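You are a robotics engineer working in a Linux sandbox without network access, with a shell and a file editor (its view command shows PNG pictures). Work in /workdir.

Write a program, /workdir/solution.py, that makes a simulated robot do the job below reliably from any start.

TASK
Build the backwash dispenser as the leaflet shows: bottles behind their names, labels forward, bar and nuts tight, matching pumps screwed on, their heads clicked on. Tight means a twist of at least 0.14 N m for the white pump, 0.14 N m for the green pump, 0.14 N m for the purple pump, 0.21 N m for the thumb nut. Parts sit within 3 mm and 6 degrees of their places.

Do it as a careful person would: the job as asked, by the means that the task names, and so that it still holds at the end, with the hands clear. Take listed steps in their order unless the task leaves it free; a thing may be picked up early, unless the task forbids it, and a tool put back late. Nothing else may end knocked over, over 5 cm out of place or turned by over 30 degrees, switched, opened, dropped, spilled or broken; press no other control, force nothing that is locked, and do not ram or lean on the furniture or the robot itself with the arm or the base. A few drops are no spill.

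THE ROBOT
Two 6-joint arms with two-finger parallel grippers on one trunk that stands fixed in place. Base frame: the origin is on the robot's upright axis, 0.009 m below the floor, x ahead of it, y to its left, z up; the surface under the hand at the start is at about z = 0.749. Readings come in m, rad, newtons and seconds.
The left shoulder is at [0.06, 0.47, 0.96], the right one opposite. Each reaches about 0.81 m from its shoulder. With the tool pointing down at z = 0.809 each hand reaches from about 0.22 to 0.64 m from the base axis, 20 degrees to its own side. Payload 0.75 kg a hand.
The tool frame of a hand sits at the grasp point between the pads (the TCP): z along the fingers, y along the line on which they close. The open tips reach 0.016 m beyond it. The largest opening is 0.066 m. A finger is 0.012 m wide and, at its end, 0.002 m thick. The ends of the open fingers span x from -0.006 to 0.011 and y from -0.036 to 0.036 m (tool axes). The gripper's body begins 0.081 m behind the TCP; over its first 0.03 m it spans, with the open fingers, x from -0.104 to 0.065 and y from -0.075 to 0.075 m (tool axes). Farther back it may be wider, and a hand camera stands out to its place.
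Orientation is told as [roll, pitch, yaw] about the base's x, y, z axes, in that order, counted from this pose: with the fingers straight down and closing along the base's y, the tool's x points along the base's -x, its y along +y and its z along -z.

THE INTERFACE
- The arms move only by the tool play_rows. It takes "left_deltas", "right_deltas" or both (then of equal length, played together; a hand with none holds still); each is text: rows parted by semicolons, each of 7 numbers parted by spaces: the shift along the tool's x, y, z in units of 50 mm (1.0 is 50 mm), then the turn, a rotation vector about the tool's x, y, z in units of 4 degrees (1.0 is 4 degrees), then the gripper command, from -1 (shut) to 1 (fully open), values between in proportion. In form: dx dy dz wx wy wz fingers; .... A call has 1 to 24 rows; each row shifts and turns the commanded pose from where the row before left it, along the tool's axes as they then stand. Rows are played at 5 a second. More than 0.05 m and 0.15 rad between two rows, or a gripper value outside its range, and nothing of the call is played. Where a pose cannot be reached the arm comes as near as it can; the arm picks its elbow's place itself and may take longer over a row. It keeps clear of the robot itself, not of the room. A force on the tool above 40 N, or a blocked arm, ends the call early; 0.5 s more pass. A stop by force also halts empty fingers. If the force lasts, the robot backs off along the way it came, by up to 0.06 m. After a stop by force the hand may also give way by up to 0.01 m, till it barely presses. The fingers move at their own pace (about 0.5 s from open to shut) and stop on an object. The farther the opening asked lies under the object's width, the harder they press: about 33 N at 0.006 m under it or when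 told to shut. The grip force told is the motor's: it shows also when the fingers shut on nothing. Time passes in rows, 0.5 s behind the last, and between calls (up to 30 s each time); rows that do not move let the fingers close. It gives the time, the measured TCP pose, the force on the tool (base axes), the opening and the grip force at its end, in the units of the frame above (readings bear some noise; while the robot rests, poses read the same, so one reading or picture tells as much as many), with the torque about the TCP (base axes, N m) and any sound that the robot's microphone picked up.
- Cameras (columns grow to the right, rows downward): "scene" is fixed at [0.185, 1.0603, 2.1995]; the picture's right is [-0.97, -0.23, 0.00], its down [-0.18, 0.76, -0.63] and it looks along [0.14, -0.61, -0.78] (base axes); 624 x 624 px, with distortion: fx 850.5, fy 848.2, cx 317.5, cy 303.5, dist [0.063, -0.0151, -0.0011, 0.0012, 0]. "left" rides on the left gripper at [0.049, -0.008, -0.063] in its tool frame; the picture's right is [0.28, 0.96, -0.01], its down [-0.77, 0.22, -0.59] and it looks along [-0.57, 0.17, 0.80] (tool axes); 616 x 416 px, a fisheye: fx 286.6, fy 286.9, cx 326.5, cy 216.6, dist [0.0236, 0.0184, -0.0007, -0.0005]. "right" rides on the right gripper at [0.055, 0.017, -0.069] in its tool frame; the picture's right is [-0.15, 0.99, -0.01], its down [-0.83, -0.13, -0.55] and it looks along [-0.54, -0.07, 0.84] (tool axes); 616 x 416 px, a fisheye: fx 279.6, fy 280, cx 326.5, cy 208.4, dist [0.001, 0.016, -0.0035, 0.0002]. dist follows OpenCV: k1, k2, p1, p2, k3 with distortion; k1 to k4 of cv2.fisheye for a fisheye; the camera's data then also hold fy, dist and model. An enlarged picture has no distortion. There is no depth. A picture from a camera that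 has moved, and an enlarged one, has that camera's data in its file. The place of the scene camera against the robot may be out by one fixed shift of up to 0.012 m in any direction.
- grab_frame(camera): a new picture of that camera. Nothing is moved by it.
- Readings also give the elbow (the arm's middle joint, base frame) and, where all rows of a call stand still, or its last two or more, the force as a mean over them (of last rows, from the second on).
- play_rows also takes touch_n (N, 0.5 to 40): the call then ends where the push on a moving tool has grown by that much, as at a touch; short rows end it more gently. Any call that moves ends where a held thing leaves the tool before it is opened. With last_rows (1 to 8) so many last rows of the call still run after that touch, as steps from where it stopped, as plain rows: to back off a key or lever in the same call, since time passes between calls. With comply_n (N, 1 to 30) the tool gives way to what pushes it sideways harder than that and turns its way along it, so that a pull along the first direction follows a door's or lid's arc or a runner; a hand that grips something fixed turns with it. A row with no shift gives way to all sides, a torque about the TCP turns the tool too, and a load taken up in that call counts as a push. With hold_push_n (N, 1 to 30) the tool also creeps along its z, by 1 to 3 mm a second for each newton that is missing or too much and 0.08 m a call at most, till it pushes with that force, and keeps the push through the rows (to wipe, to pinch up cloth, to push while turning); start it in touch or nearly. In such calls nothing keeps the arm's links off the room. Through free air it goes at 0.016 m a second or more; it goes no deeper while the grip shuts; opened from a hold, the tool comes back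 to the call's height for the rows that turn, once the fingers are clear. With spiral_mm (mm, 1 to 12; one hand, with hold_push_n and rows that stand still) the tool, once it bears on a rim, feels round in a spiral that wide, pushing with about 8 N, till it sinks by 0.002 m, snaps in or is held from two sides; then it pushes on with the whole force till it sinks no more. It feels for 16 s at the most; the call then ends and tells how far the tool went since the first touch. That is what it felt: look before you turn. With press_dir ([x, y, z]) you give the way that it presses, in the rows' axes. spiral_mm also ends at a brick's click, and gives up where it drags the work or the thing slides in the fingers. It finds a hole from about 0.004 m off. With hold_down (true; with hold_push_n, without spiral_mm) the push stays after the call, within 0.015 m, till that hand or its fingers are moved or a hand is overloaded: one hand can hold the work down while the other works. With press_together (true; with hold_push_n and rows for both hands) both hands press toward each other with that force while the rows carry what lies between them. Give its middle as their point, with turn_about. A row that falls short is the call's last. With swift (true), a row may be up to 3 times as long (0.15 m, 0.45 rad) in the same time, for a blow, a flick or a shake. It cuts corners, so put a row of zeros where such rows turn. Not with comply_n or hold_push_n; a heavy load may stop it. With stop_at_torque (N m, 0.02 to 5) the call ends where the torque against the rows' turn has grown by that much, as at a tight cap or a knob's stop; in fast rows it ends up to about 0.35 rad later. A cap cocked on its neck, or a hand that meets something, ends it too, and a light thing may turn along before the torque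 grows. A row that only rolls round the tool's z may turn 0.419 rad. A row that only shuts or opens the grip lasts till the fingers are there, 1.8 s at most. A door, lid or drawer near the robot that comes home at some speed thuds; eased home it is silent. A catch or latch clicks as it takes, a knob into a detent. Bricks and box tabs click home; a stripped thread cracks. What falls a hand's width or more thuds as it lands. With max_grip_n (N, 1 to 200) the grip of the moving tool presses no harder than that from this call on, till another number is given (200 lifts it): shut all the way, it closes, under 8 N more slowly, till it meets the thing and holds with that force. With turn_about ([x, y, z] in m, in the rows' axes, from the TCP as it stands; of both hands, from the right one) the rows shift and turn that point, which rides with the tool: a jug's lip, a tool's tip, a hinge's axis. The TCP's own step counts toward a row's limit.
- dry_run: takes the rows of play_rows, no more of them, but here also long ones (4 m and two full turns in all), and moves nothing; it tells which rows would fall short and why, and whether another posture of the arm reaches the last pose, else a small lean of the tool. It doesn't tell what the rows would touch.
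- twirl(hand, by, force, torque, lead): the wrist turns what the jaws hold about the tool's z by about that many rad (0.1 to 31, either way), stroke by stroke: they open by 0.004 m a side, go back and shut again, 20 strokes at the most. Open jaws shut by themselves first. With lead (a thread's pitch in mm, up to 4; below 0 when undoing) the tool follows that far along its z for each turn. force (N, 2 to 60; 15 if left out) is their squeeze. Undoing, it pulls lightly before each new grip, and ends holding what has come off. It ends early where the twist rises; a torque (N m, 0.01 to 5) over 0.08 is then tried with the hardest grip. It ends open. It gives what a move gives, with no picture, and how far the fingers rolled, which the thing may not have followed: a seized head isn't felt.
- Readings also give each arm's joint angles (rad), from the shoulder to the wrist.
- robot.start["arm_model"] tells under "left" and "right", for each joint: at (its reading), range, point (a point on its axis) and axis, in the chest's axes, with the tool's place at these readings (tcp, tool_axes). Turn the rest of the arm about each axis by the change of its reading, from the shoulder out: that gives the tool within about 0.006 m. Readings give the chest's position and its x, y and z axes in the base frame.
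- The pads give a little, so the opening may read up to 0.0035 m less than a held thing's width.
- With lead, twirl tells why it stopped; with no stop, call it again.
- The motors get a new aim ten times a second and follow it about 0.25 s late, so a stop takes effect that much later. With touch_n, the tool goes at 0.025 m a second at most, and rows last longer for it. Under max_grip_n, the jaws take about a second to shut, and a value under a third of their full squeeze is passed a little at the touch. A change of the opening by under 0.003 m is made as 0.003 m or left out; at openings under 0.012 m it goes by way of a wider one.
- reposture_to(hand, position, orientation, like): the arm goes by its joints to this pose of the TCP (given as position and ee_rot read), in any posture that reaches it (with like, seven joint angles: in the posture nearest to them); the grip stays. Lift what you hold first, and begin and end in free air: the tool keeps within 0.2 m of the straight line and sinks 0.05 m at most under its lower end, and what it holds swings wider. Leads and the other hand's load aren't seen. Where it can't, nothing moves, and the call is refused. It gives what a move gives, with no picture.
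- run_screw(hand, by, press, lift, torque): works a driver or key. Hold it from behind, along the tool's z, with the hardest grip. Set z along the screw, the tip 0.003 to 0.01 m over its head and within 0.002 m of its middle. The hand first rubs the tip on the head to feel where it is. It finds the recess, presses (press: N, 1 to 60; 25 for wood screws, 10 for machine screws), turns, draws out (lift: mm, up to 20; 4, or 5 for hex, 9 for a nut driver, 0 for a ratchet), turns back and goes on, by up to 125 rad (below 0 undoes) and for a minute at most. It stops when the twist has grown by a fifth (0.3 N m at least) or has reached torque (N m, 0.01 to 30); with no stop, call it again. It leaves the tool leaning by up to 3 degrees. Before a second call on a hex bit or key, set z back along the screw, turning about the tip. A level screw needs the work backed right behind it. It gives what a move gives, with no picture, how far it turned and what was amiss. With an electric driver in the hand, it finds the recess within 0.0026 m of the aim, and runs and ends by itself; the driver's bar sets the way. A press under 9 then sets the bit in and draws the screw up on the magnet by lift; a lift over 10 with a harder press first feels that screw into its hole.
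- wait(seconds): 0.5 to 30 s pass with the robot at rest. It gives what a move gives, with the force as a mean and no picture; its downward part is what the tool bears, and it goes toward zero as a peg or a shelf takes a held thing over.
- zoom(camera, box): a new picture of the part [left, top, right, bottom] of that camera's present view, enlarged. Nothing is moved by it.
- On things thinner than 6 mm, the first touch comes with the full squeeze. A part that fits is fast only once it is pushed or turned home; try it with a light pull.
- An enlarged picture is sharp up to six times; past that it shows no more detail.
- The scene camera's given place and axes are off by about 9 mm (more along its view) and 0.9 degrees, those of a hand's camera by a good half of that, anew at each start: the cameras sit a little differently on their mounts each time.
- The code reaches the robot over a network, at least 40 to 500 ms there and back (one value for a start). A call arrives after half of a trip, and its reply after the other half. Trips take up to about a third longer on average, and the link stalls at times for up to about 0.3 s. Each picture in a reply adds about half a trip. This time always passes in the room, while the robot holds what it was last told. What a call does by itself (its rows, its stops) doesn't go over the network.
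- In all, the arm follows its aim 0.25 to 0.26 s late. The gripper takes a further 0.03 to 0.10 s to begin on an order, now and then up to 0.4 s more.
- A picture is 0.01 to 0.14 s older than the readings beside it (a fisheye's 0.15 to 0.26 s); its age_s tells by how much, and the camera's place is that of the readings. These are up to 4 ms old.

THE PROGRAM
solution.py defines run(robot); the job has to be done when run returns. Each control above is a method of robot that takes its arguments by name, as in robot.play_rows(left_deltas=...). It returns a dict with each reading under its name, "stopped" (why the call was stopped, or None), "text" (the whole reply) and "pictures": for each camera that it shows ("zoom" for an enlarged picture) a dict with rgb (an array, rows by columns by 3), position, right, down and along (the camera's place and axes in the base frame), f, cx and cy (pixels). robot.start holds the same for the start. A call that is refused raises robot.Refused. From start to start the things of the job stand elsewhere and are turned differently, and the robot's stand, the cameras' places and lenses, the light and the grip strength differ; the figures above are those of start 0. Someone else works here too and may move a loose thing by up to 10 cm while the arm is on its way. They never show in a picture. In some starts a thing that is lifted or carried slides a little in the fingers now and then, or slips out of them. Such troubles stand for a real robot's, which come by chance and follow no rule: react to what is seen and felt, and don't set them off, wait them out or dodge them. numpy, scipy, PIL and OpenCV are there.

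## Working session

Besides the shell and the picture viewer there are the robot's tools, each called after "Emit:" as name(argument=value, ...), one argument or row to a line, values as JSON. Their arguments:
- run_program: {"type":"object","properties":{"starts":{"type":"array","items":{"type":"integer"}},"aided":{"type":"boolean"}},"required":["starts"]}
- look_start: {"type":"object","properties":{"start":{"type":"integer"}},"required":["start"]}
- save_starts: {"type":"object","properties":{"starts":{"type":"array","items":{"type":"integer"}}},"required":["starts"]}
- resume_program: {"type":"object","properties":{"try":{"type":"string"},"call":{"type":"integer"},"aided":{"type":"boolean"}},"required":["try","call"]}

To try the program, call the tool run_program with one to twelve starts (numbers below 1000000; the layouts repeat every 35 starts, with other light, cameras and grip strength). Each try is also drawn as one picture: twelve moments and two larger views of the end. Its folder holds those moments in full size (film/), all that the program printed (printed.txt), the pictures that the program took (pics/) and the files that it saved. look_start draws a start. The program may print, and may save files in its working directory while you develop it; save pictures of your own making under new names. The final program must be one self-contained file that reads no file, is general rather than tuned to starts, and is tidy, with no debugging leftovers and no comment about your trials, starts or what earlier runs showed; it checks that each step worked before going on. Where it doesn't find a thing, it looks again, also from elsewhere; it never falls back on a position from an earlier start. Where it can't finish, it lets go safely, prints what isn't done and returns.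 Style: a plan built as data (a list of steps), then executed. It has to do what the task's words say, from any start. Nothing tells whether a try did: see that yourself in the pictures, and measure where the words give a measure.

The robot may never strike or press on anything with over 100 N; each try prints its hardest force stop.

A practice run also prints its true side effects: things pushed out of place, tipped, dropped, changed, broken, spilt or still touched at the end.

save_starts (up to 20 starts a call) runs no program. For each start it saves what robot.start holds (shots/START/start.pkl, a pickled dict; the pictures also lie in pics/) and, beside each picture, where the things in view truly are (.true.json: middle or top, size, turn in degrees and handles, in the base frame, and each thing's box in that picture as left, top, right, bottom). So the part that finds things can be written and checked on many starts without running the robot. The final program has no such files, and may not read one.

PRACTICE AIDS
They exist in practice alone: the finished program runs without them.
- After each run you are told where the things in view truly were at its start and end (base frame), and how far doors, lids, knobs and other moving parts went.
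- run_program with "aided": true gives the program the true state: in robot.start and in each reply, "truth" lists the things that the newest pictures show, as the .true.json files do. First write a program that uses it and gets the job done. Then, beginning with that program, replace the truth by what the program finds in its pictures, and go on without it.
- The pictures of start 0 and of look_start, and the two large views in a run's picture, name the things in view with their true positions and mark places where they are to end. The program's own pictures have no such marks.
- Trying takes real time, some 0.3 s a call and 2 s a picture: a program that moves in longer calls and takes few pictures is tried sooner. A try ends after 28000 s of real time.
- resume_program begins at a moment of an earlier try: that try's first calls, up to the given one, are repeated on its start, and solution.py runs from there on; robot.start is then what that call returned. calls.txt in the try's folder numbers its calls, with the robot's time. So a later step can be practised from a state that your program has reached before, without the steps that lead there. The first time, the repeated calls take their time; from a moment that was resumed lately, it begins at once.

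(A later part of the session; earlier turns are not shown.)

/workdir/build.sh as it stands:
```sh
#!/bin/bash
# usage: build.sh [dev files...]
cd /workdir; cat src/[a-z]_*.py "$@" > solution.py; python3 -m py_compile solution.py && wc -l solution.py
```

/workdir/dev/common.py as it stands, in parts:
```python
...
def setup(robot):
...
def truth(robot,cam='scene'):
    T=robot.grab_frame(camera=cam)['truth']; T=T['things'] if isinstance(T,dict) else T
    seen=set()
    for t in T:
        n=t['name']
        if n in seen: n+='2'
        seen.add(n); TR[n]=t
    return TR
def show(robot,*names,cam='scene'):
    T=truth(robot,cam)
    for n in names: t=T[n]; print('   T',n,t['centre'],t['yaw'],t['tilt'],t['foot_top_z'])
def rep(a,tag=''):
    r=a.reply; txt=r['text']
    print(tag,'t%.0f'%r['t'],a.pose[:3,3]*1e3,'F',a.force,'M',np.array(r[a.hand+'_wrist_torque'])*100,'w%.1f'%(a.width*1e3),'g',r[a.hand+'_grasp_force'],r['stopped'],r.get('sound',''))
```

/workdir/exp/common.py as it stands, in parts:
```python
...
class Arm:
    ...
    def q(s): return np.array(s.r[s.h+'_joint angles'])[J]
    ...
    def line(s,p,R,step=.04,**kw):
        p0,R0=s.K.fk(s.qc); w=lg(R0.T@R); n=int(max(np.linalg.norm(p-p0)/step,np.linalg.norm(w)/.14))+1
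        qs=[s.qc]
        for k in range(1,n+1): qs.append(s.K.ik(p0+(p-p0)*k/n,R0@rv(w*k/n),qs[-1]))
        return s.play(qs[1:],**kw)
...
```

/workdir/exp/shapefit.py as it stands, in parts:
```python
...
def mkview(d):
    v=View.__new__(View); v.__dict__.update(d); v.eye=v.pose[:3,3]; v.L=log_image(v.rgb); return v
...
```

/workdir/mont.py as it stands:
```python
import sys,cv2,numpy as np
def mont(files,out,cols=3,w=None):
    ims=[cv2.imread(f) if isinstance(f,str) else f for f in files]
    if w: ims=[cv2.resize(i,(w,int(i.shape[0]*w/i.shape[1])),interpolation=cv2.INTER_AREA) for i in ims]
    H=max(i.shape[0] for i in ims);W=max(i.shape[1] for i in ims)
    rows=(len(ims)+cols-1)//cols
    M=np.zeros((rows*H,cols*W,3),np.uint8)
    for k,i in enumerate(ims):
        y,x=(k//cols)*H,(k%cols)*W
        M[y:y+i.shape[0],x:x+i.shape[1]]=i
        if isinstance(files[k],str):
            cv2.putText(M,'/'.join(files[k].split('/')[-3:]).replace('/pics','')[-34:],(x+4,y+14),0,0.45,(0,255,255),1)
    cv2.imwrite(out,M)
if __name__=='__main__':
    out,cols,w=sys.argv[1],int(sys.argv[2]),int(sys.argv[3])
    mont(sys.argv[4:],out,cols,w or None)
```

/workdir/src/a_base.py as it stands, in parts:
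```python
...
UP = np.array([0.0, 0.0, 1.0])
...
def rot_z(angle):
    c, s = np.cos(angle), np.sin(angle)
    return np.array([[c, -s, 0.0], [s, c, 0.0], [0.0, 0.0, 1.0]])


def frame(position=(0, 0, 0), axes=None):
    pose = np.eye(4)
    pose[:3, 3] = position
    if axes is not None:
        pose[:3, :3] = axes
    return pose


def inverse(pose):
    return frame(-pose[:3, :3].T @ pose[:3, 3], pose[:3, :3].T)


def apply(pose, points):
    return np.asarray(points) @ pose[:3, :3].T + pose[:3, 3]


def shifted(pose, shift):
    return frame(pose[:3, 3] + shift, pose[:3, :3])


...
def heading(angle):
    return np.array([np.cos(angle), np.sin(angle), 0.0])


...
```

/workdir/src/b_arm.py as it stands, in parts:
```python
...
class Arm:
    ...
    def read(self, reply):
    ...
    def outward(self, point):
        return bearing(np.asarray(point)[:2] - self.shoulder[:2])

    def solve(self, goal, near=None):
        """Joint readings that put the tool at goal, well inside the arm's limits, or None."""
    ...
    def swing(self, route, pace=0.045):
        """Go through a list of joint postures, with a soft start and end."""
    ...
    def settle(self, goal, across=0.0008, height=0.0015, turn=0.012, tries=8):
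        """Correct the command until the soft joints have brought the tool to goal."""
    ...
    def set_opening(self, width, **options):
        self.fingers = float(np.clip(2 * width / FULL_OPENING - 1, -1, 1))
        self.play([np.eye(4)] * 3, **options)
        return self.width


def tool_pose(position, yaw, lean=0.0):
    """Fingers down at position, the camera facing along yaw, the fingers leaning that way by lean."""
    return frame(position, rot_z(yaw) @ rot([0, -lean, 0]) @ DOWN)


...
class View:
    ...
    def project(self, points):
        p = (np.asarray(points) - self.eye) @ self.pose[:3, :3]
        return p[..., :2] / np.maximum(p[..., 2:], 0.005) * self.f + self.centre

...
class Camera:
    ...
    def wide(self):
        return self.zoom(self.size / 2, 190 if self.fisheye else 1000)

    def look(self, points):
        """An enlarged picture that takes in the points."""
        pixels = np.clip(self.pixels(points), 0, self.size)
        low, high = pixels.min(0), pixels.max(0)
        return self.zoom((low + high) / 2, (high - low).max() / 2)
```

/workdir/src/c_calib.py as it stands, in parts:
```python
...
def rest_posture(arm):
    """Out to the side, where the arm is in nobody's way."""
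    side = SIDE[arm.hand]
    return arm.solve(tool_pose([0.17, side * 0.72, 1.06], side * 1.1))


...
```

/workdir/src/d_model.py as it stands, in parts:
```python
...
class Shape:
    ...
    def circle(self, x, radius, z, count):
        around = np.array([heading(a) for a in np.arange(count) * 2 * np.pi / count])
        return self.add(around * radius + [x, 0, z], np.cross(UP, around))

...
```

View /workdir/v/a.png

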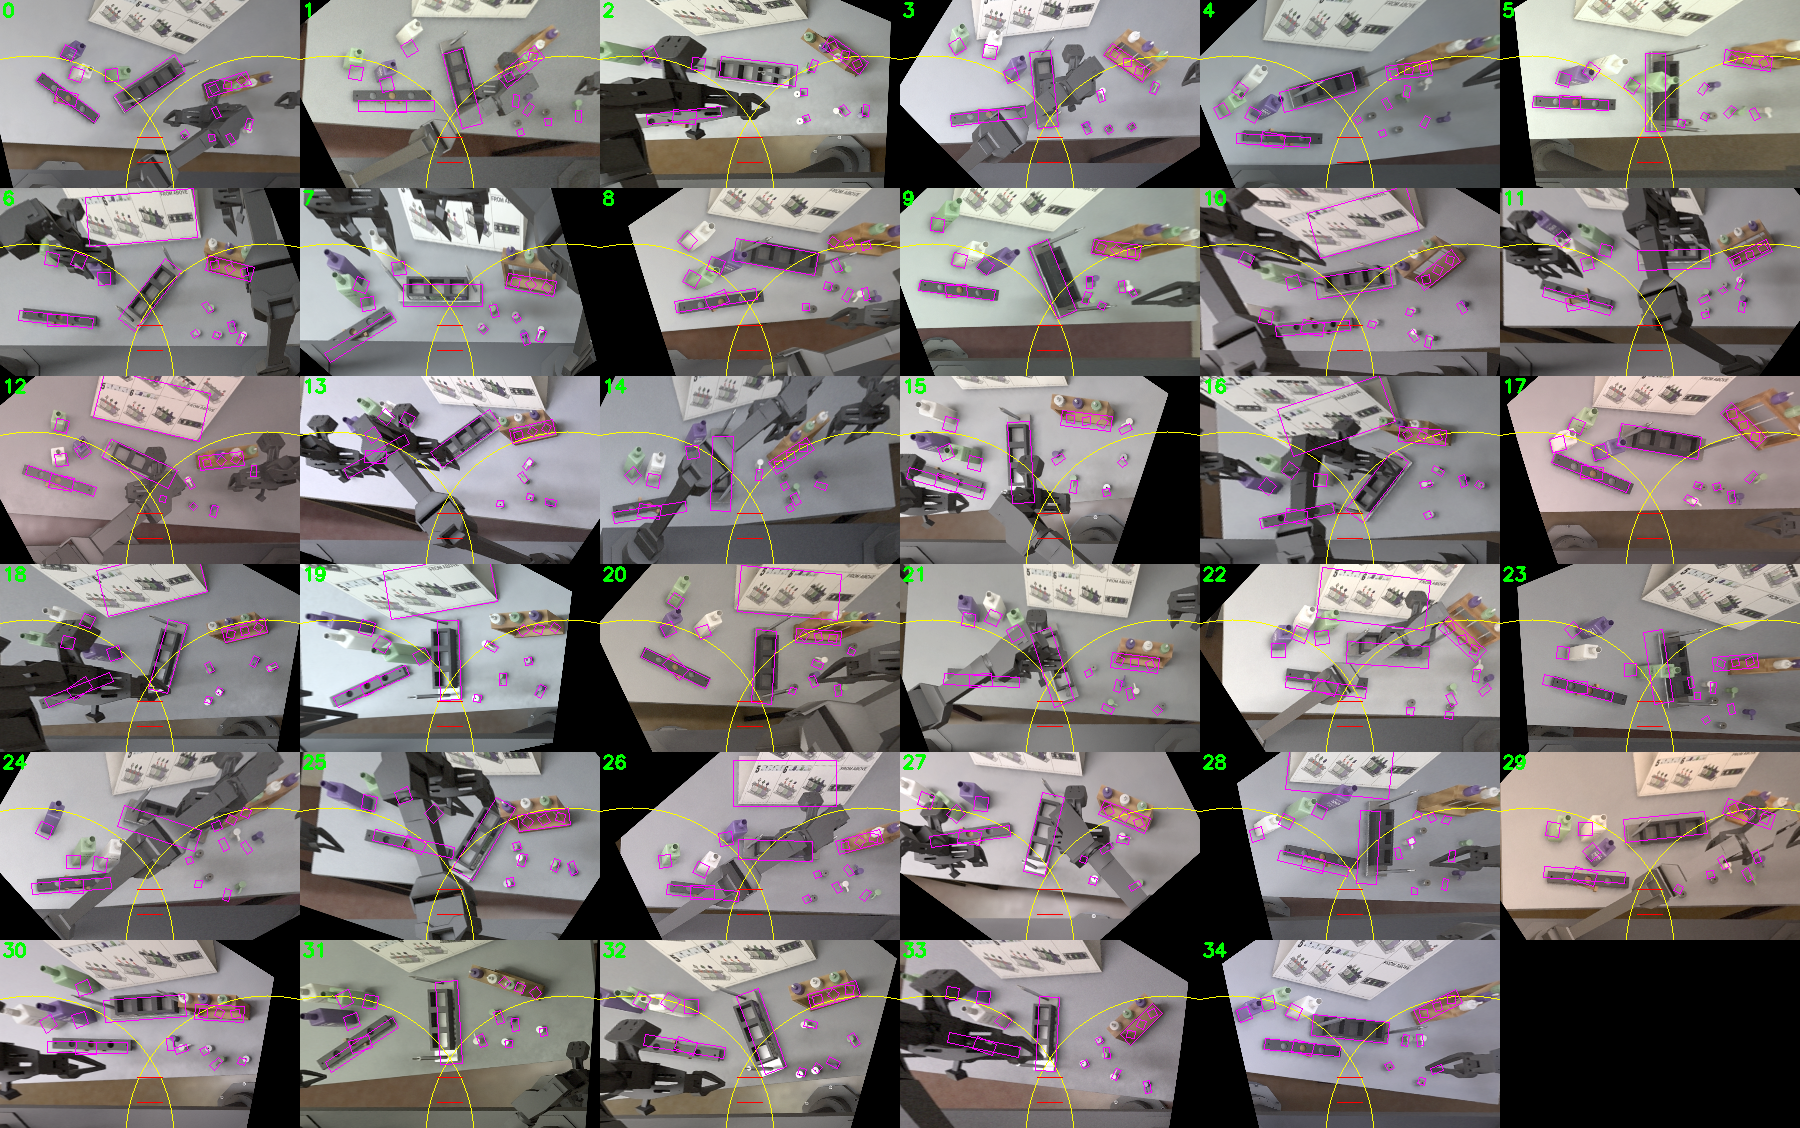

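```bash
cd /workdir; cat >> dev/common.py <<'EOF'
def tpose(t):
    return frame(t['centre'][:2]+[t['foot_top_z'][0]],rot_z(np.radians(t['yaw'])))
def least_lean(a,p,yaw,up=.05):
    for lean in np.arange(0,1.1,.03):
        G=tool_pose(p,yaw,lean)
        if a.solve(shifted(G,UP*up+.008*heading(a.outward(p)))) is not None: return lean
def goto(a,G,h=1.0):
    def high(P):
        for back in np.arange(0,.3,.01):
            Q=shifted(P,-back*heading(a.outward(P[:3,3]))); Q[2,3]=max(h,Q[2,3]); q=a.solve(Q)
            if q is not None: return q
    return a.swing([high(a.pose),high(G),a.solve(G)])
OUT=[]
def keep(n,v,**k): OUT.append((n,dict(rgb=v.rgb,f=v.f,centre=v.centre,pose=v.pose,tool=getattr(v,'tool',None),opening=getattr(v,'opening',0),**k))); return v
BALL=np.vstack([np.eye(3),-np.eye(3)])
EOF
cat > dev/e1.py <<'EOF'
def run(robot):
    arms,cams=setup(robot); L,R=arms['left'],arms['right']
    L.swing([L.solve(tool_pose([.33,.16,1.06],-np.pi/2,.95))])
    for yaw,lean in((0,0),(np.pi/2,0),(-np.pi/2,0),(np.pi/2,1.3)):
        R.swing([R.solve(tool_pose([.33,-.17,1.0+.08*(lean>0)],yaw,lean))]); keep('g',cams['left'].look(apply(R.pose,[0,0,-.09])+.15*BALL),other=R.pose)
    pickle.dump(OUT,open('geo.pkl','wb'))
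    L.swing([rest_posture(L)])
    a=R; b=truth(robot)['dispenser base']; s=b['size'][0]/.31; B=tpose(b)
    p=apply(B,np.array([.138,0,.095])*s); y=a.outward(p); G=tool_pose(p,y,.4)
    goto(a,shifted(G,UP*.05)); a.settle(shifted(G,UP*.05)); a.line(G,pace=.015); print(a.settle(G)); a.set_opening(0); rep(a,'grip')
    for d in [(.02,0)]*5+[(0,-.02)]*2+[(0,.02)]*3+[(-.02,0)]*8+[(0,-.02)]*3:
        a.line(shifted(a.pose,[*d,0]),pace=.006,rest=1); rep(a,str(d)); show(robot,'dispenser base')
    a.set_opening(.066); rep(a); a.line(shifted(a.pose,UP*.06)); show(robot,'dispenser base')
EOF
./build.sh dev/common.py dev/e1.py
```

```text
684 solution.py
```

Emit:
run_program(
  starts=[7],
  aided=true,
)

```text
start 7: the program ran to its end; ended at 104 s after 68 calls; force stops 0; side effects: none; picture: runs/010_start7/film.png
truly, at the start (base frame, m): dispenser base middle [0.42, 0.029, 0.798], turned -90.0 degrees; white shampoo bottle middle [0.528, 0.204, 0.796], turned 97.0 degrees; green conditioner bottle middle [0.386, 0.329, 0.796], turned -81.0 degrees; purple toner bottle middle [0.461, 0.355, 0.796], turned -110.0 degrees; locking bar middle [0.253, 0.357, 0.752], turned -58.0 degrees; white pump middle [0.452, -0.387, 0.813], turned -32.0 degrees; white pump head middle [0.259, -0.364, 0.747], turned -110.0 degrees; green pump middle [0.463, -0.324, 0.813], turned 37.0 degrees; green pump head middle [0.358, -0.178, 0.747], turned 103.0 degrees; purple pump middle [0.473, -0.262, 0.813], turned -100.0 degrees; purple pump head middle [0.245, -0.303, 0.747], turned -72.0 degrees; thumb nut middle [0.283, -0.135, 0.743], turned -134.0 degrees; thumb nut middle [0.327, -0.268, 0.743], turned 124.0 degrees; pump stand middle [0.463, -0.324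, 0.787], turned -100.0 degrees
truly, at the end (base frame, m): dispenser base middle [0.463, -0.007, 0.798], turned -75.0 degrees; white shampoo bottle middle [0.528, 0.204, 0.796], turned 97.0 degrees; green conditioner bottle middle [0.386, 0.329, 0.796], turned -81.0 degrees; purple toner bottle middle [0.461, 0.355, 0.796], turned -110.0 degrees; locking bar middle [0.253, 0.357, 0.752], turned -58.0 degrees; white pump middle [0.452, -0.387, 0.813], turned -32.0 degrees; white pump head middle [0.259, -0.364, 0.747], turned -110.0 degrees; green pump middle [0.463, -0.324, 0.813], turned 37.0 degrees; green pump head middle [0.358, -0.178, 0.747], turned 103.0 degrees; purple pump middle [0.473, -0.262, 0.813], turned -100.0 degrees; purple pump head middle [0.245, -0.303, 0.747], turned -72.0 degrees; thumb nut middle [0.283, -0.135, 0.743], turned -134.0 degrees; thumb nut middle [0.327, -0.268, 0.743], turned 124.0 degrees; pump stand middle [0.463, -0.324, 0.787], turned -100.0 degrees; leaflet middle [0.693, -0.095, 0.872], turned -97.0 degrees
005, 0.798] -77.0 0 [0.736, 0.86]
(0, 0.02) t74 [ 511.  -129.1  819.5] F [-15.1  -8.5  -6.1] M [ 19. -21.   8.] w7.0 g 31.1 None 
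   T dispenser base [0.46, -0.008, 0.798] -76.0 0 [0.736, 0.86]
(0, 0.02) t76 [ 523.8 -119.   826.3] F [-1.3 -1.  -0.1] M [ 18. -11.  -5.] w0.0 g 24.5 stopped in row 5 (right hand): the held thing left the tool; the commanded pose is now the measured one 
   T dispenser base [0.463, -0.007, 0.798] -75.0 0 [0.736, 0.86]
(0, 0.02) t78 [523.3 -99.3 830.9] F [-9.3 -8.3  1. ] M [ 14. -13.   0.] w0.0 g 23.9 None 
   T dispenser base [0.463, -0.007, 0.798] -75.0 0 [0.736, 0.86]
(-0.02, 0) t80 [505.  -99.7 824.7] F [6.6 5.1 0.4] M [  0. -11.   6.] w0.0 g 24.2 None 
   T dispenser base [0.463, -0.007, 0.798] -75.0 0 [0.736, 0.86]
(-0.02, 0) t82 [ 482.1 -103.3  811.9] F [11.3  9.1 -3.4] M [-13.  16.  -4.] w0.0 g 23.7 None 
   T dispenser base [0.463, -0.007, 0.798] -75.0 0 [0.736, 0.86]
(-0.02, 0) t84 [ 462.8 -104.3  812.6] F [ 9.5  8.  -3.8] M [-17.  16.  -2.] w0.0 g 24.3 None 
   T dispenser base [0.463, -0.007, 0.798] -75.0 0 [0.736, 0.86]
(-0.02, 0) t86 [ 442.4 -106.   813.1] F [ 9.1  7.4 -3.5] M [-12.  17.   1.] w0.0 g 24.4 None 
   T dispenser base [0.463, -0.007, 0.798] -75.0 0 [0.736, 0.86]
(-0.02, 0) t88 [ 422.4 -106.6  813.3] F [ 8.   8.1 -3.7] M [-15.  18.  -1.] w0.0 g 24.7 None 
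   T dispenser base [0.463, -0.007, 0.798] -75.0 0 [0.736, 0.86]
(-0.02, 0) t90 [ 403.4 -108.   813.2] F [ 6.8  8.6 -3.6] M [-17.  14.  -3.] w0.0 g 23.3 None 
   T dispenser base [0.463, -0.007, 0.798] -75.0 0 [0.736, 0.86]
(-0.02, 0) t92 [ 383.5 -108.9  813.6] F [ 7.4  7.5 -3.6] M [-15.  14.  -3.] w0.0 g 24.2 None 
   T dispenser base [0.463, -0.007, 0.798] -75.0 0 [0.736, 0.86]
(-0.02, 0) t94 [ 363.9 -110.1  813.6] F [ 6.2  7.9 -3.8] M [-10.   9.  -1.] w0.0 g 24.3 None 
   T dispenser base [0.463, -0.007, 0.798] -75.0 0 [0.736, 0.86]
(0, -0.02) t96 [ 364.  -129.2  815.5] F [ 5.8  7.7 -4.5] M [-19.  14.   3.] w0.0 g 23.9 None 
   T dispenser base [0.463, -0.007, 0.798] -75.0 0 [0.736, 0.86]
(0, -0.02) t98 [ 365.1 -148.6  816.8] F [ 5.9  6.7 -3.5] M [-22.  10.   2.] w0.0 g 24.2 None 
   T dispenser base [0.463, -0.007, 0.798] -75.0 0 [0.736, 0.86]
(0, -0.02) t100 [ 365.8 -167.7  817.9] F [ 6.   6.6 -3.9] M [-20.  14.   1.] w0.0 g 24.3 None 
   T dispenser base [0.463, -0.007, 0.798] -75.0 0 [0.736, 0.86]
 t102 [ 365.6 -168.3  817.8] F [ 4.2  5.  -4.4] M [ 11. -15.   3.] w65.9 g 0.1 None 
   T dispenser base [0.463, -0.007, 0.798] -75.0 0 [0.736, 0.86]
```

```bash
cd /workdir; head -20 runs/010_start7/printed.txt; cat > /tmp/g.py <<'EOF'
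exec(open('exp/shapefit.py').read())
out=pickle.load(open('runs/010_start7/geo.pkl','rb')); ims=[]
for i,(n,d) in enumerate(out):
    v=mkview(d); im=(255*(v.rgb[...,::-1]/255.)**.6).astype(np.uint8).copy()
    P=lambda u,z:{0:[u,0,z],1:[0,u,z],2:[0,u,z],3:[z+.1,u,-.08]}[i]
    for u in np.arange(-.12,.121,.02):
        for z in np.arange(-.22,.021,.02):
            x=v.project(apply(v.other,P(u,z))); big=abs(u*10-round(u*10))<.01 and abs(z*10-round(z*10))<.01
            cv2.circle(im,tuple(x.astype(int)),3 if big else 1,(0,0,255),-1)
    ims.append(im); print(apply(inverse(v.other),v.eye))
mont(ims,'v/a.png',2)
EOF
python3 /tmp/g.py
```

```text
True
grip t58 [ 421.  -113.9  832.8] F [0.3 0.2 2.9] M [19. 16.  8.] w14.0 g 31.0 None 
(0.02, 0) t60 [ 428.9 -110.7  829.7] F [-19.8 -12.1   6.4] M [ 8. -7.  4.] w14.0 g 31.0 None 
   T dispenser base [0.422, 0.029, 0.798] -89.0 0 [0.736, 0.86]
(0.02, 0) t62 [ 448.7 -105.2  826.8] F [-13.1  -2.3  -0.3] M [-7. -5. -2.] w10.5 g 32.0 None 
   T dispenser base [0.429, 0.027, 0.798] -86.0 0 [0.736, 0.86]
(0.02, 0) t64 [ 464.8 -102.6  825.2] F [-16.4  -5.7   0.2] M [ 14. -21. -17.] w9.0 g 30.7 None 
   T dispenser base [0.435, 0.026, 0.798] -84.0 0 [0.736, 0.86]
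(0.02, 0) t66 [ 483.9 -100.2  823.8] F [-16.7  -3.3  -2.2] M [  7. -27. -18.] w7.4 g 31.5 None 
   T dispenser base [0.444, 0.024, 0.798] -80.0 0 [0.736, 0.86]
(0.02, 0) t68 [503.  -97.3 822.5] F [-16.8  -3.6  -3.2] M [  5. -26.  -7.] w6.2 g 31.2 None 
   T dispenser base [0.452, 0.023, 0.798] -77.0 0 [0.736, 0.86]
(0, -0.02) t70 [ 503.2 -102.2  822.7] F [ 9.4 24.7 -0.8] M [-46.  16. -31.] w6.2 g 30.9 None 
   T dispenser base [0.453, 0.018, 0.798] -77.0 0 [0.736, 0.86]
(0, -0.02) t72 [ 502.7 -123.5  819.5] F [ 1.  17.9 -2.6] M [ -4. -16. -28.] w7.0 g 30.9 None 
   T dispenser base [0.456, -0.005, 0.798] -77.0 0 [0.736, 0.86]
(0, 0.02) t74 [ 511.  -129.1  819.5] F [-15.1  -8.5  -6.1] M [ 19. -21.   8.] w7.0 g 31.1 None 
   T dispenser base [0.46, -0.008, 0.798] -76.0 0 [0.736, 0.86]
(0, 0.02) t76 [ 523.8 -119.   826.3] F [-1.3 -1.  -0.1] M [ 18. -11.  -5.] w0.0 g 24.5 stopped in row 5 (right hand): the held thing left the tool; the commanded pose is now the measured one 
   T dispenser base [0.463, -0.007, 0.798] -75.0 0 [0.736, 0.86]
[-0.01  0.4  -0.06]
[-0.4   0.02 -0.04]
[ 0.41 -0.01 -0.05]
[-0.09  0.02  0.4 ]
```

View /workdir/v/a.png

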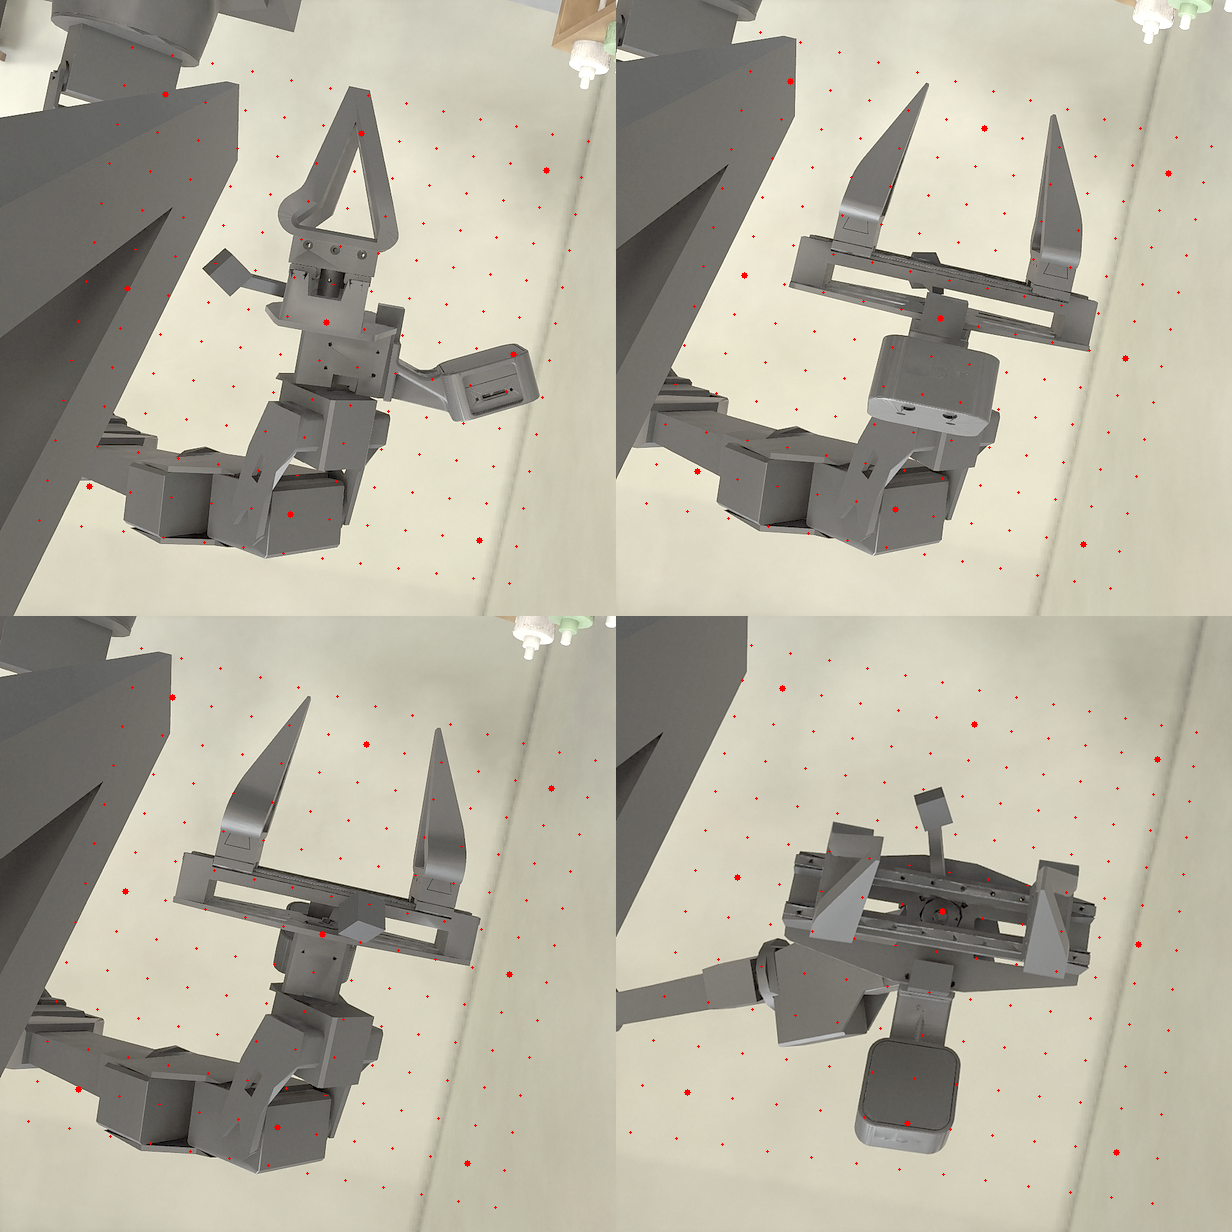

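```bash
cd /workdir; cat > dev/e1.py <<'EOF'
def run(robot):
    arms,cams=setup(robot); a=arms['right']
    for yaw,lean,moves in((.2,.5,[(.09,0),(-.1,0)]),(np.pi/2,.5,[(.09,0),(-.1,0)]),(np.pi/2,.5,[(0,-.05),(0,.06)]),(.8,.7,[(.09,0),(-.1,0),(0,-.05),(0,.06)]),(0,.0,[(.07,0),(-.08,0),(0,-.05),(0,.06)])):
        b=truth(robot)['dispenser base']; s=b['size'][0]/.31; B=tpose(b)
        p=apply(B,np.array([.138,0,.078])*s); G=tool_pose(p,yaw,lean)@frame([-.003,0,.012])
        U=shifted(G,UP*.08); goto(a,U); a.settle(U,.002,.004); a.line(G,pace=.015); a.settle(G,.002,.004); a.set_opening(0); rep(a,'grip %.1f %.1f'%(yaw,lean))
        for d in moves:
            ok=a.line(shifted(a.pose,[*d,0]),pace=.008,rest=1); rep(a,str(d)); b=truth(robot)['dispenser base']; print('    post',apply(tpose(b),np.array([.138,0,.078])*s)*1e3-apply(a.pose,[.003,0,-.012])*1e3,b['yaw'],b['tilt'],'far',apply(tpose(b),np.array([-.138,0,.078])*s)*1e3)
            if not ok: break
        a.set_opening(.066); rep(a,'open'); a.line(shifted(a.pose,UP*.08))
EOF
./build.sh dev/common.py dev/e1.py
```

```text
681 solution.py
```

Emit:
run_program(
  starts=[7],
  aided=true,
)

```text
start 7: the program crashed; ended at 81 s after 47 calls; force stops 0; side effects: none; picture: runs/011_start7/film.png
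truly, at the start (base frame, m): dispenser base middle [0.42, 0.029, 0.798], turned -90.0 degrees; white shampoo bottle middle [0.528, 0.204, 0.796], turned 97.0 degrees; green conditioner bottle middle [0.386, 0.329, 0.796], turned -81.0 degrees; purple toner bottle middle [0.461, 0.355, 0.796], turned -110.0 degrees; locking bar middle [0.253, 0.357, 0.752], turned -58.0 degrees; white pump middle [0.452, -0.387, 0.813], turned -32.0 degrees; white pump head middle [0.259, -0.364, 0.747], turned -110.0 degrees; green pump middle [0.463, -0.324, 0.813], turned 37.0 degrees; green pump head middle [0.358, -0.178, 0.747], turned 103.0 degrees; purple pump middle [0.473, -0.262, 0.813], turned -100.0 degrees; purple pump head middle [0.245, -0.303, 0.747], turned -72.0 degrees; thumb nut middle [0.283, -0.135, 0.743], turned -134.0 degrees; thumb nut middle [0.327, -0.268, 0.743], turned 124.0 degrees; pump stand middle [0.463, -0.324, 0.787], turned -100.0 degrees
truly, at the end (base frame, m): dispenser base middle [0.399, -0.036, 0.798], turned -98.0 degrees; white shampoo bottle middle [0.528, 0.204, 0.796], turned 97.0 degrees; green conditioner bottle middle [0.386, 0.329, 0.796], turned -81.0 degrees; purple toner bottle middle [0.461, 0.355, 0.796], turned -110.0 degrees; locking bar middle [0.253, 0.357, 0.752], turned -58.0 degrees; white pump middle [0.452, -0.387, 0.813], turned -32.0 degrees; white pump head middle [0.259, -0.364, 0.747], turned -110.0 degrees; green pump middle [0.463, -0.324, 0.813], turned 37.0 degrees; green pump head middle [0.355, -0.206, 0.747], turned 98.0 degrees; purple pump middle [0.473, -0.262, 0.813], turned -100.0 degrees; purple pump head middle [0.245, -0.303, 0.747], turned -72.0 degrees; thumb nut middle [0.283, -0.135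, 0.743], turned -134.0 degrees; thumb nut middle [0.327, -0.268, 0.743], turned 124.0 degrees; pump stand middle [0.463, -0.324, 0.787], turned -100.0 degrees; leaflet middle [0.693, -0.095, 0.872], turned -97.0 degrees
grip 0.2 0.5 t29 [ 427.9 -111.2  805.5] F [-5.6 -6.4  2.9] M [-25.  10.  -6.] w14.0 g 30.7 None 
(0.09, 0) t32 [ 510.3 -104.8  797.5] F [-15.5 -12.5   0.3] M [ 21. -45.  31.] w1.6 g 31.0 None 
    post [-33.8  -6.5   9. ] -80.0 0 far [419.5 165.  815.8]
(-0.1, 0) t36 [ 431.4 -121.3  795.2] F [15.6  3.   0.9] M [ 5. 44.  3.] w2.0 g 31.1 None 
    post [-30.9  -4.8  11.4] -96.0 0 far [421.8 153.3 815.8]
open t38 [ 417.7 -109.4  793.8] F [ 6.2  4.7 -3. ] M [ 1. -1.  5.] w65.9 g 0.0 None 
grip 1.6 0.5 t52 [ 393.7 -120.7  804.5] F [2.2 1.1 2.5] M [-6. 15.  4.] w13.7 g 31.2 None 
(0.09, 0) t55 [ 467.6 -113.5  789. ] F [-14.9  -5.5  -5.7] M [21. -6.  2.] w9.0 g 31.2 None 
    post [-2.  -9.6 17.5] -81.0 0 far [421.9 147.4 815.8]
(-0.1, 0) t59 [ 386.1 -126.6  786.1] F [14.9  7.1 -1.7] M [ 2. 29.  9.] w9.0 g 30.9 None 
    post [-2.8 -9.  20.4] -98.0 0 far [422.6 135.7 815.8]
open t61 [ 381.3 -124.7  787. ] F [ 8.8  3.7 -3.7] M [11. 23.  6.] w65.9 g 0.1 None 
grip 1.6 0.5 t72 [ 385.4 -135.2  807.4] F [2.8 1.9 2.6] M [ 3. 15.  6.] w11.3 g 31.0 None 
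(0, -0.05) t74 [ 377.3 -173.   799.9] F [ 7.1 17.1 -0.3] M [ 6. -6.  1.] w12.1 g 30.6 None 
    post [-1.3 -2.4  6.7] -98.0 0 far [415.6  95.7 815.8]
(0, 0.06) t77 [ 381.9 -138.8  798.2] F [ -9.1 -16.6   2.5] M [ 40.   0. -12.] w2.0 g 31.3 None 
    post [ -2.7 -28.8   8.2] -98.0 0 far [418.6 103.7 815.8]
open t79 [ 380.  -130.1  801.3] F [-5.  -5.4  2.2] M [-2. 13. 11.] w65.5 g 0.1 None 
Traceback (most recent call last):
  File "solution.py", line 677, in run
    U=shifted(G,UP*.08); goto(a,U); a.settle(U,.002,.004); a.line(G,pace=.015); a.settle(G,.002,.004); a.set_opening(0); rep(a,'grip %.1f %.1f'%(yaw,lean))
                         ~~~~^^^^^
  File "solution.py", line 668, in goto
    return a.swing([high(a.pose),high(G),a.solve(G)])
           ~~~~~~~^^^^^^^^^^^^^^^^^^^^^^^^^^^^^^^^^^^
  File "solution.py", line 255, in swing
    route = np.array([self.q] + list(route))
ValueError: setting an array element with a sequence. The requested array has an inhomogeneous shape after 1 dimensions. The detected shape was (4,) + inhomogeneous part.
```

```bash
cd /workdir; head -17 runs/011_start7/printed.txt
```

```text
grip 0.2 0.5 t29 [ 427.9 -111.2  805.5] F [-5.6 -6.4  2.9] M [-25.  10.  -6.] w14.0 g 30.7 None 
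(0.09, 0) t32 [ 510.3 -104.8  797.5] F [-15.5 -12.5   0.3] M [ 21. -45.  31.] w1.6 g 31.0 None 
    post [-33.8  -6.5   9. ] -80.0 0 far [419.5 165.  815.8]
(-0.1, 0) t36 [ 431.4 -121.3  795.2] F [15.6  3.   0.9] M [ 5. 44.  3.] w2.0 g 31.1 None 
    post [-30.9  -4.8  11.4] -96.0 0 far [421.8 153.3 815.8]
open t38 [ 417.7 -109.4  793.8] F [ 6.2  4.7 -3. ] M [ 1. -1.  5.] w65.9 g 0.0 None 
grip 1.6 0.5 t52 [ 393.7 -120.7  804.5] F [2.2 1.1 2.5] M [-6. 15.  4.] w13.7 g 31.2 None 
(0.09, 0) t55 [ 467.6 -113.5  789. ] F [-14.9  -5.5  -5.7] M [21. -6.  2.] w9.0 g 31.2 None 
    post [-2.  -9.6 17.5] -81.0 0 far [421.9 147.4 815.8]
(-0.1, 0) t59 [ 386.1 -126.6  786.1] F [14.9  7.1 -1.7] M [ 2. 29.  9.] w9.0 g 30.9 None 
    post [-2.8 -9.  20.4] -98.0 0 far [422.6 135.7 815.8]
open t61 [ 381.3 -124.7  787. ] F [ 8.8  3.7 -3.7] M [11. 23.  6.] w65.9 g 0.1 None 
grip 1.6 0.5 t72 [ 385.4 -135.2  807.4] F [2.8 1.9 2.6] M [ 3. 15.  6.] w11.3 g 31.0 None 
(0, -0.05) t74 [ 377.3 -173.   799.9] F [ 7.1 17.1 -0.3] M [ 6. -6.  1.] w12.1 g 30.6 None 
    post [-1.3 -2.4  6.7] -98.0 0 far [415.6  95.7 815.8]
(0, 0.06) t77 [ 381.9 -138.8  798.2] F [ -9.1 -16.6   2.5] M [ 40.   0. -12.] w2.0 g 31.3 None 
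    post [ -2.7 -28.8   8.2] -98.0 0 far [418.6 103.7 815.8]
```

```bash
cd /workdir; cat >> dev/common.py <<'EOF'
def best_grip(a,A,Bs,h,yaws=np.arange(0,6.28,.05),up=(.04,.05)):
    """grip pose in the thing's frame"""
    for lean in np.arange(0,1,.05):
        c=[]
        for B in Bs:
          for y in yaws:
            g=tool_pose([0,0,h],y,lean)@frame([-.003,0,-.008])
            qs=[a.solve(shifted(P@g,UP*u+.008*heading(a.outward(P[:3,3])))) for P,u in zip((A,B),up)]
            if all(q is not None for q in qs): c.append((sum(q[5]**2 for q in qs),y,g,B))
        if c: c=min(c,key=lambda c:c[0]); print('lean %.2f yaw %.2f'%(lean,c[1])); return c[2:]
def pick(a,G,w=.05,up=.04):
    a.fingers=2*w/.066-1
    goto(a,shifted(G,UP*up),1.0); a.settle(shifted(G,UP*.025),.0015,.004); a.line(G,pace=.01); ok=a.settle(G,.001,.0015); rep(a,'at %s'%ok); a.set_opening(0); rep(a,'grip'); a.line(shifted(G,UP*up),pace=.01); rep(a,'up')
def held(robot,a,n): 
    t=truth(robot,a.hand)[n]; print('   held',t['centre'],t['yaw'],t['tilt'],apply(inverse(a.pose),t['centre'])*1e3)
EOF
cat > dev/e1.py <<'EOF'
def run(robot):
    arms,cams=setup(robot); a=arms['left']; T=truth(robot); b=T['dispenser base']; s=b['size'][0]/.31; B=tpose(b)
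    for n,k in(('green conditioner bottle',0),('purple toner bottle',1),('white shampoo bottle',-1)):
        A=tpose(truth(robot)[n]); g,P=best_grip(a,A,[B@frame(np.array([.075*k,0,.009])*s)],.108*s)
        pick(a,A@g); held(robot,a,n); keep(n,cams['left'].wide())
        G=P@g; goto(a,shifted(G,UP*.05),1.01); print(a.settle(shifted(G,UP*.03))); rep(a,'over'); held(robot,a,n); print('goal',G[:3,3]*1e3); keep(n,cams['left'].wide())
        a.line(shifted(G,UP*.012),pace=.004); rep(a,'half')
        a.line(shifted(G,-UP*.008),pace=.004); rep(a,'down'); a.set_opening(.045); rep(a,'open'); a.line(shifted(G,UP*.05)); show(robot,n)
    goto(a,tool_pose([.3,.5,1.0],0)); 
    n='locking bar'; A=tpose(truth(robot)[n])
    for dx in(-.1,0,.1):
        for yaw in(-.5,.5):
            c=apply(A,[dx,0,0]); q=a.solve(tool_pose(c+UP*.17,yaw,-.3))
            if q is not None: a.swing([q]); keep(n,cams['left'].look(c+.08*BALL))
    g,P=best_grip(a,A,[B@frame([0,0,.103*s],rot_z(y)) for y in(0,np.pi)],.003*s,(0,np.pi))
    pick(a,A@g,.066); held(robot,a,n); keep(n,cams['left'].wide())
    G=P@g; goto(a,shifted(G,UP*.05),.95); print(a.settle(shifted(G,UP*.026),turn=.005)); rep(a,'over'); held(robot,a,n); print('goal',G[:3,3]*1e3); keep(n,cams['left'].wide())
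    a.line(shifted(G,UP*.012),pace=.004); rep(a,'half')
    a.line(shifted(G,-UP*.008),pace=.004); rep(a,'down'); a.set_opening(.06); rep(a,'open'); a.line(shifted(G,UP*.05)); show(robot,n);  keep(n,cams['left'].wide())
    a.swing([a.solve(tool_pose([.35,.2,1.03],-.5)),rest_posture(a)])
    pickle.dump(OUT,open('geo.pkl','wb'))
EOF
./build.sh dev/common.py dev/e1.py
```

```text
707 solution.py
```

Emit:
run_program(
  starts=[7],
  aided=true,
)

```text
start 7: the program ran to its end; ended at 186 s after 128 calls; force stops 0; side effects: none; picture: runs/012_start7/film.png
truly, at the start (base frame, m): dispenser base middle [0.42, 0.029, 0.798], turned -90.0 degrees; white shampoo bottle middle [0.528, 0.204, 0.796], turned 97.0 degrees; green conditioner bottle middle [0.386, 0.329, 0.796], turned -81.0 degrees; purple toner bottle middle [0.461, 0.355, 0.796], turned -110.0 degrees; locking bar middle [0.253, 0.357, 0.752], turned -58.0 degrees; white pump middle [0.452, -0.387, 0.813], turned -32.0 degrees; white pump head middle [0.259, -0.364, 0.747], turned -110.0 degrees; green pump middle [0.463, -0.324, 0.813], turned 37.0 degrees; green pump head middle [0.358, -0.178, 0.747], turned 103.0 degrees; purple pump middle [0.473, -0.262, 0.813], turned -100.0 degrees; purple pump head middle [0.245, -0.303, 0.747], turned -72.0 degrees; thumb nut middle [0.283, -0.135, 0.743], turned -134.0 degrees; thumb nut middle [0.327, -0.268, 0.743], turned 124.0 degrees; pump stand middle [0.463, -0.324, 0.787], turned -100.0 degrees
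truly, at the end (base frame, m): dispenser base middle [0.42, 0.029, 0.798], turned -90.0 degrees; white shampoo bottle middle [0.42, 0.105, 0.809], turned -90.0 degrees; green conditioner bottle middle [0.42, 0.029, 0.809], turned -90.0 degrees; purple toner bottle middle [0.42, -0.048, 0.809], turned -90.0 degrees; locking bar middle [0.42, 0.029, 0.844], turned -90.0 degrees; white pump middle [0.452, -0.387, 0.813], turned -32.0 degrees; white pump head middle [0.259, -0.364, 0.747], turned -110.0 degrees; green pump middle [0.463, -0.324, 0.813], turned 37.0 degrees; green pump head middle [0.358, -0.178, 0.747], turned 103.0 degrees; purple pump middle [0.473, -0.262, 0.813], turned -100.0 degrees; purple pump head middle [0.245, -0.303, 0.747], turned -72.0 degrees; thumb nut middle [0.283, -0.135, 0.743], turned -134.0 degrees; thumb nut middle [0.327, -0.268, 0.743], turned 124.0 degrees
9, 0.809] -90.0 0 [0.748, 0.869]
lean 0.30 yaw 0.85
at True t54 [461.4 354.9 854.3] F [ 2.9 -0.8  4. ] M [  6.  22. -10.] w49.9 g 0.0 None 
grip t56 [461.6 354.8 853.7] F [ 3.6 -0.6  5.5] M [ 0. 46. -7.] w22.6 g 31.1 None 
up t57 [455.2 353.6 878.2] F [-0.2  0.7 -6.8] M [ -9. -19.   9.] w22.6 g 31.0 None 
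   held [0.451, 0.354, 0.822] -110.0 2 [17.5 -1.6 53.6]
False
over t71 [419.  -46.8 887.4] F [-3.3  7.8 -4.9] M [-13. -17.   0.] w22.6 g 31.6 None 
   held [0.417, -0.046, 0.831] -89.0 1 [17.8 -0.9 53.6]
goal [420.4 -48.  864.2]
half t73 [421.  -49.1 882.6] F [ 10.4 -14.    3.4] M [27. 27.  2.] w22.6 g 31.0 None 
down t75 [422.3 -48.6 865. ] F [ 4.7 -7.1  4.5] M [34. 20.  0.] w22.6 g 31.2 None 
open t77 [422.4 -48.6 864.8] F [ 4.8 -7.8  2.6] M [17. 13.  0.] w44.5 g 0.0 None 
   T purple toner bottle [0.42, -0.048, 0.809] -89.0 0 [0.748, 0.869]
lean 0.00 yaw 5.55
at True t90 [530.3 206.6 853.6] F [ 2.9 -1.7  4.2] M [10. 21.  1.] w49.5 g 0.1 None 
grip t92 [530.2 206.5 853.4] F [0.3 0.2 3.1] M [12.  5. -3.] w22.6 g 31.1 None 
up t94 [524.4 207.4 869.9] F [-2.7  1.7 -4.6] M [ -9. -20.   4.] w22.6 g 31.3 None 
   held [0.518, 0.207, 0.814] 97.0 2 [ 3.8  2.5 56.1]
True
over t109 [417.4 103.3 892.8] F [-8.4 10.5 -1.8] M [-17. -15.  -3.] w22.6 g 30.7 None 
   held [0.416, 0.106, 0.836] -90.0 0 [ 1.  -2.5 56.8]
goal [418.  103.5 863.6]
half t111 [420.1 102.  883.1] F [ 2.5 -1.1  7.9] M [30. 39. -4.] w22.6 g 31.2 None 
down t113 [420.8 102.3 865.3] F [ 2.8 -1.4 20.3] M [34. 43. -1.] w22.6 g 30.6 None 
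open t115 [419.9 103.7 855.4] F [ 3.9 -3.2 11.3] M [31. 44.  4.] w44.9 g 1.0 None 
   T white shampoo bottle [0.419, 0.105, 0.809] -90.0 0 [0.748, 0.869]
lean 0.00 yaw 0.00
at True t154 [253.7 354.2 758.2] F [-0.1 -0.2  1.7] M [-14. -25.  -3.] w65.5 g 0.1 None 
grip t156 [253.8 354.2 758.3] F [ 1.3 -1.4  2.6] M [ 6. 13.  4.] w42.1 g 31.3 None 
up t158 [246.7 357.1 792.7] F [ 0.2  0.5 -9.4] M [-22. -32. -16.] w42.1 g 30.7 None 
   held [0.243, 0.359, 0.786] -59.0 10 [ 3.4 -2.   6.8]
False
over t172 [420.3  26.  874.8] F [ 14.4 -15.    3.5] M [ 39.   2. -15.] w42.1 g 30.6 None 
   held [0.418, 0.028, 0.869] -90.0 3 [ 2.  -2.3  5.8]
goal [420.   26.  852.4]
half t174 [420.5  25.9 874.7] F [10.4 -9.8  9.7] M [39.  8. -7.] w42.1 g 31.6 None 
down t176 [422.5  25.  861.4] F [-10.5  15.3  10.5] M [-17.   1.   9.] w39.0 g 30.6 None 
open t178 [419.   24.9 849.8] F [-6.5  9.5  2.4] M [ 9. 10.  3.] w60.1 g 0.5 None 
   T locking bar [0.42, 0.029, 0.844] -90.0 0 [0.841, 0.847]
```

```bash
cd /workdir; head -12 runs/012_start7/printed.txt; cat > /tmp/g.py <<'EOF'
exec(open('exp/shapefit.py').read())
out=pickle.load(open(sys.argv[1]+'/geo.pkl','rb')); print([n for n,d in out])
idx=eval(sys.argv[2]) if len(sys.argv)>2 else range(len(out))
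mont([(255*(out[i][1]['rgb'][...,::-1]/255.)**.8).astype(np.uint8) for i in idx],'v/a.png',int(sys.argv[3]) if len(sys.argv)>3 else 4,int(sys.argv[4]) if len(sys.argv)>4 else 400)
EOF
python3 /tmp/g.py runs/012_start7 "[0,1,3,5,6,8,10,-3,-2,-1]" 5 380
```

```text
lean 0.00 yaw 1.15
at True t20 [389.  329.  854.5] F [ 3.4 -0.8  3.8] M [ 6. 18. -3.] w49.9 g 0.0 None 
grip t22 [388.9 328.5 854.2] F [-0.7  0.7  2.8] M [-21. -26.   0.] w23.0 g 30.9 None 
up t23 [382.5 329.4 880.1] F [-0.4  0.5 -6.1] M [ -6. -19.   0.] w23.0 g 31.0 None 
   held [0.377, 0.331, 0.823] -82.0 2 [ 3.5 -0.1 57.3]
True
over t36 [422.5  28.  893.9] F [-10.8  13.2  -2.8] M [-13. -16.  -3.] w23.0 g 31.1 None 
   held [0.42, 0.029, 0.837] -90.0 0 [ 2.5 -0.3 56.9]
goal [422.7  27.8 863.6]
half t38 [424.3  26.1 884.5] F [ 3.3 -3.5  6.6] M [30. 18.  1.] w23.0 g 31.0 None 
down t40 [425.3  25.7 877.3] F [ 2.4 -2.9 21.3] M [38. 17. 14.] w23.0 g 31.0 None 
open t42 [422.9  27.7 854.9] F [ 2.7 -3.3  7.3] M [28. 10.  2.] w44.9 g 0.2 None 
['green conditioner bottle', 'green conditioner bottle', 'purple toner bottle', 'purple toner bottle', 'white shampoo bottle', 'white shampoo bottle', 'locking bar', 'locking bar', 'locking bar', 'locking bar', 'locking bar', 'locking bar', 'locking bar', 'locking bar', 'locking bar']
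```

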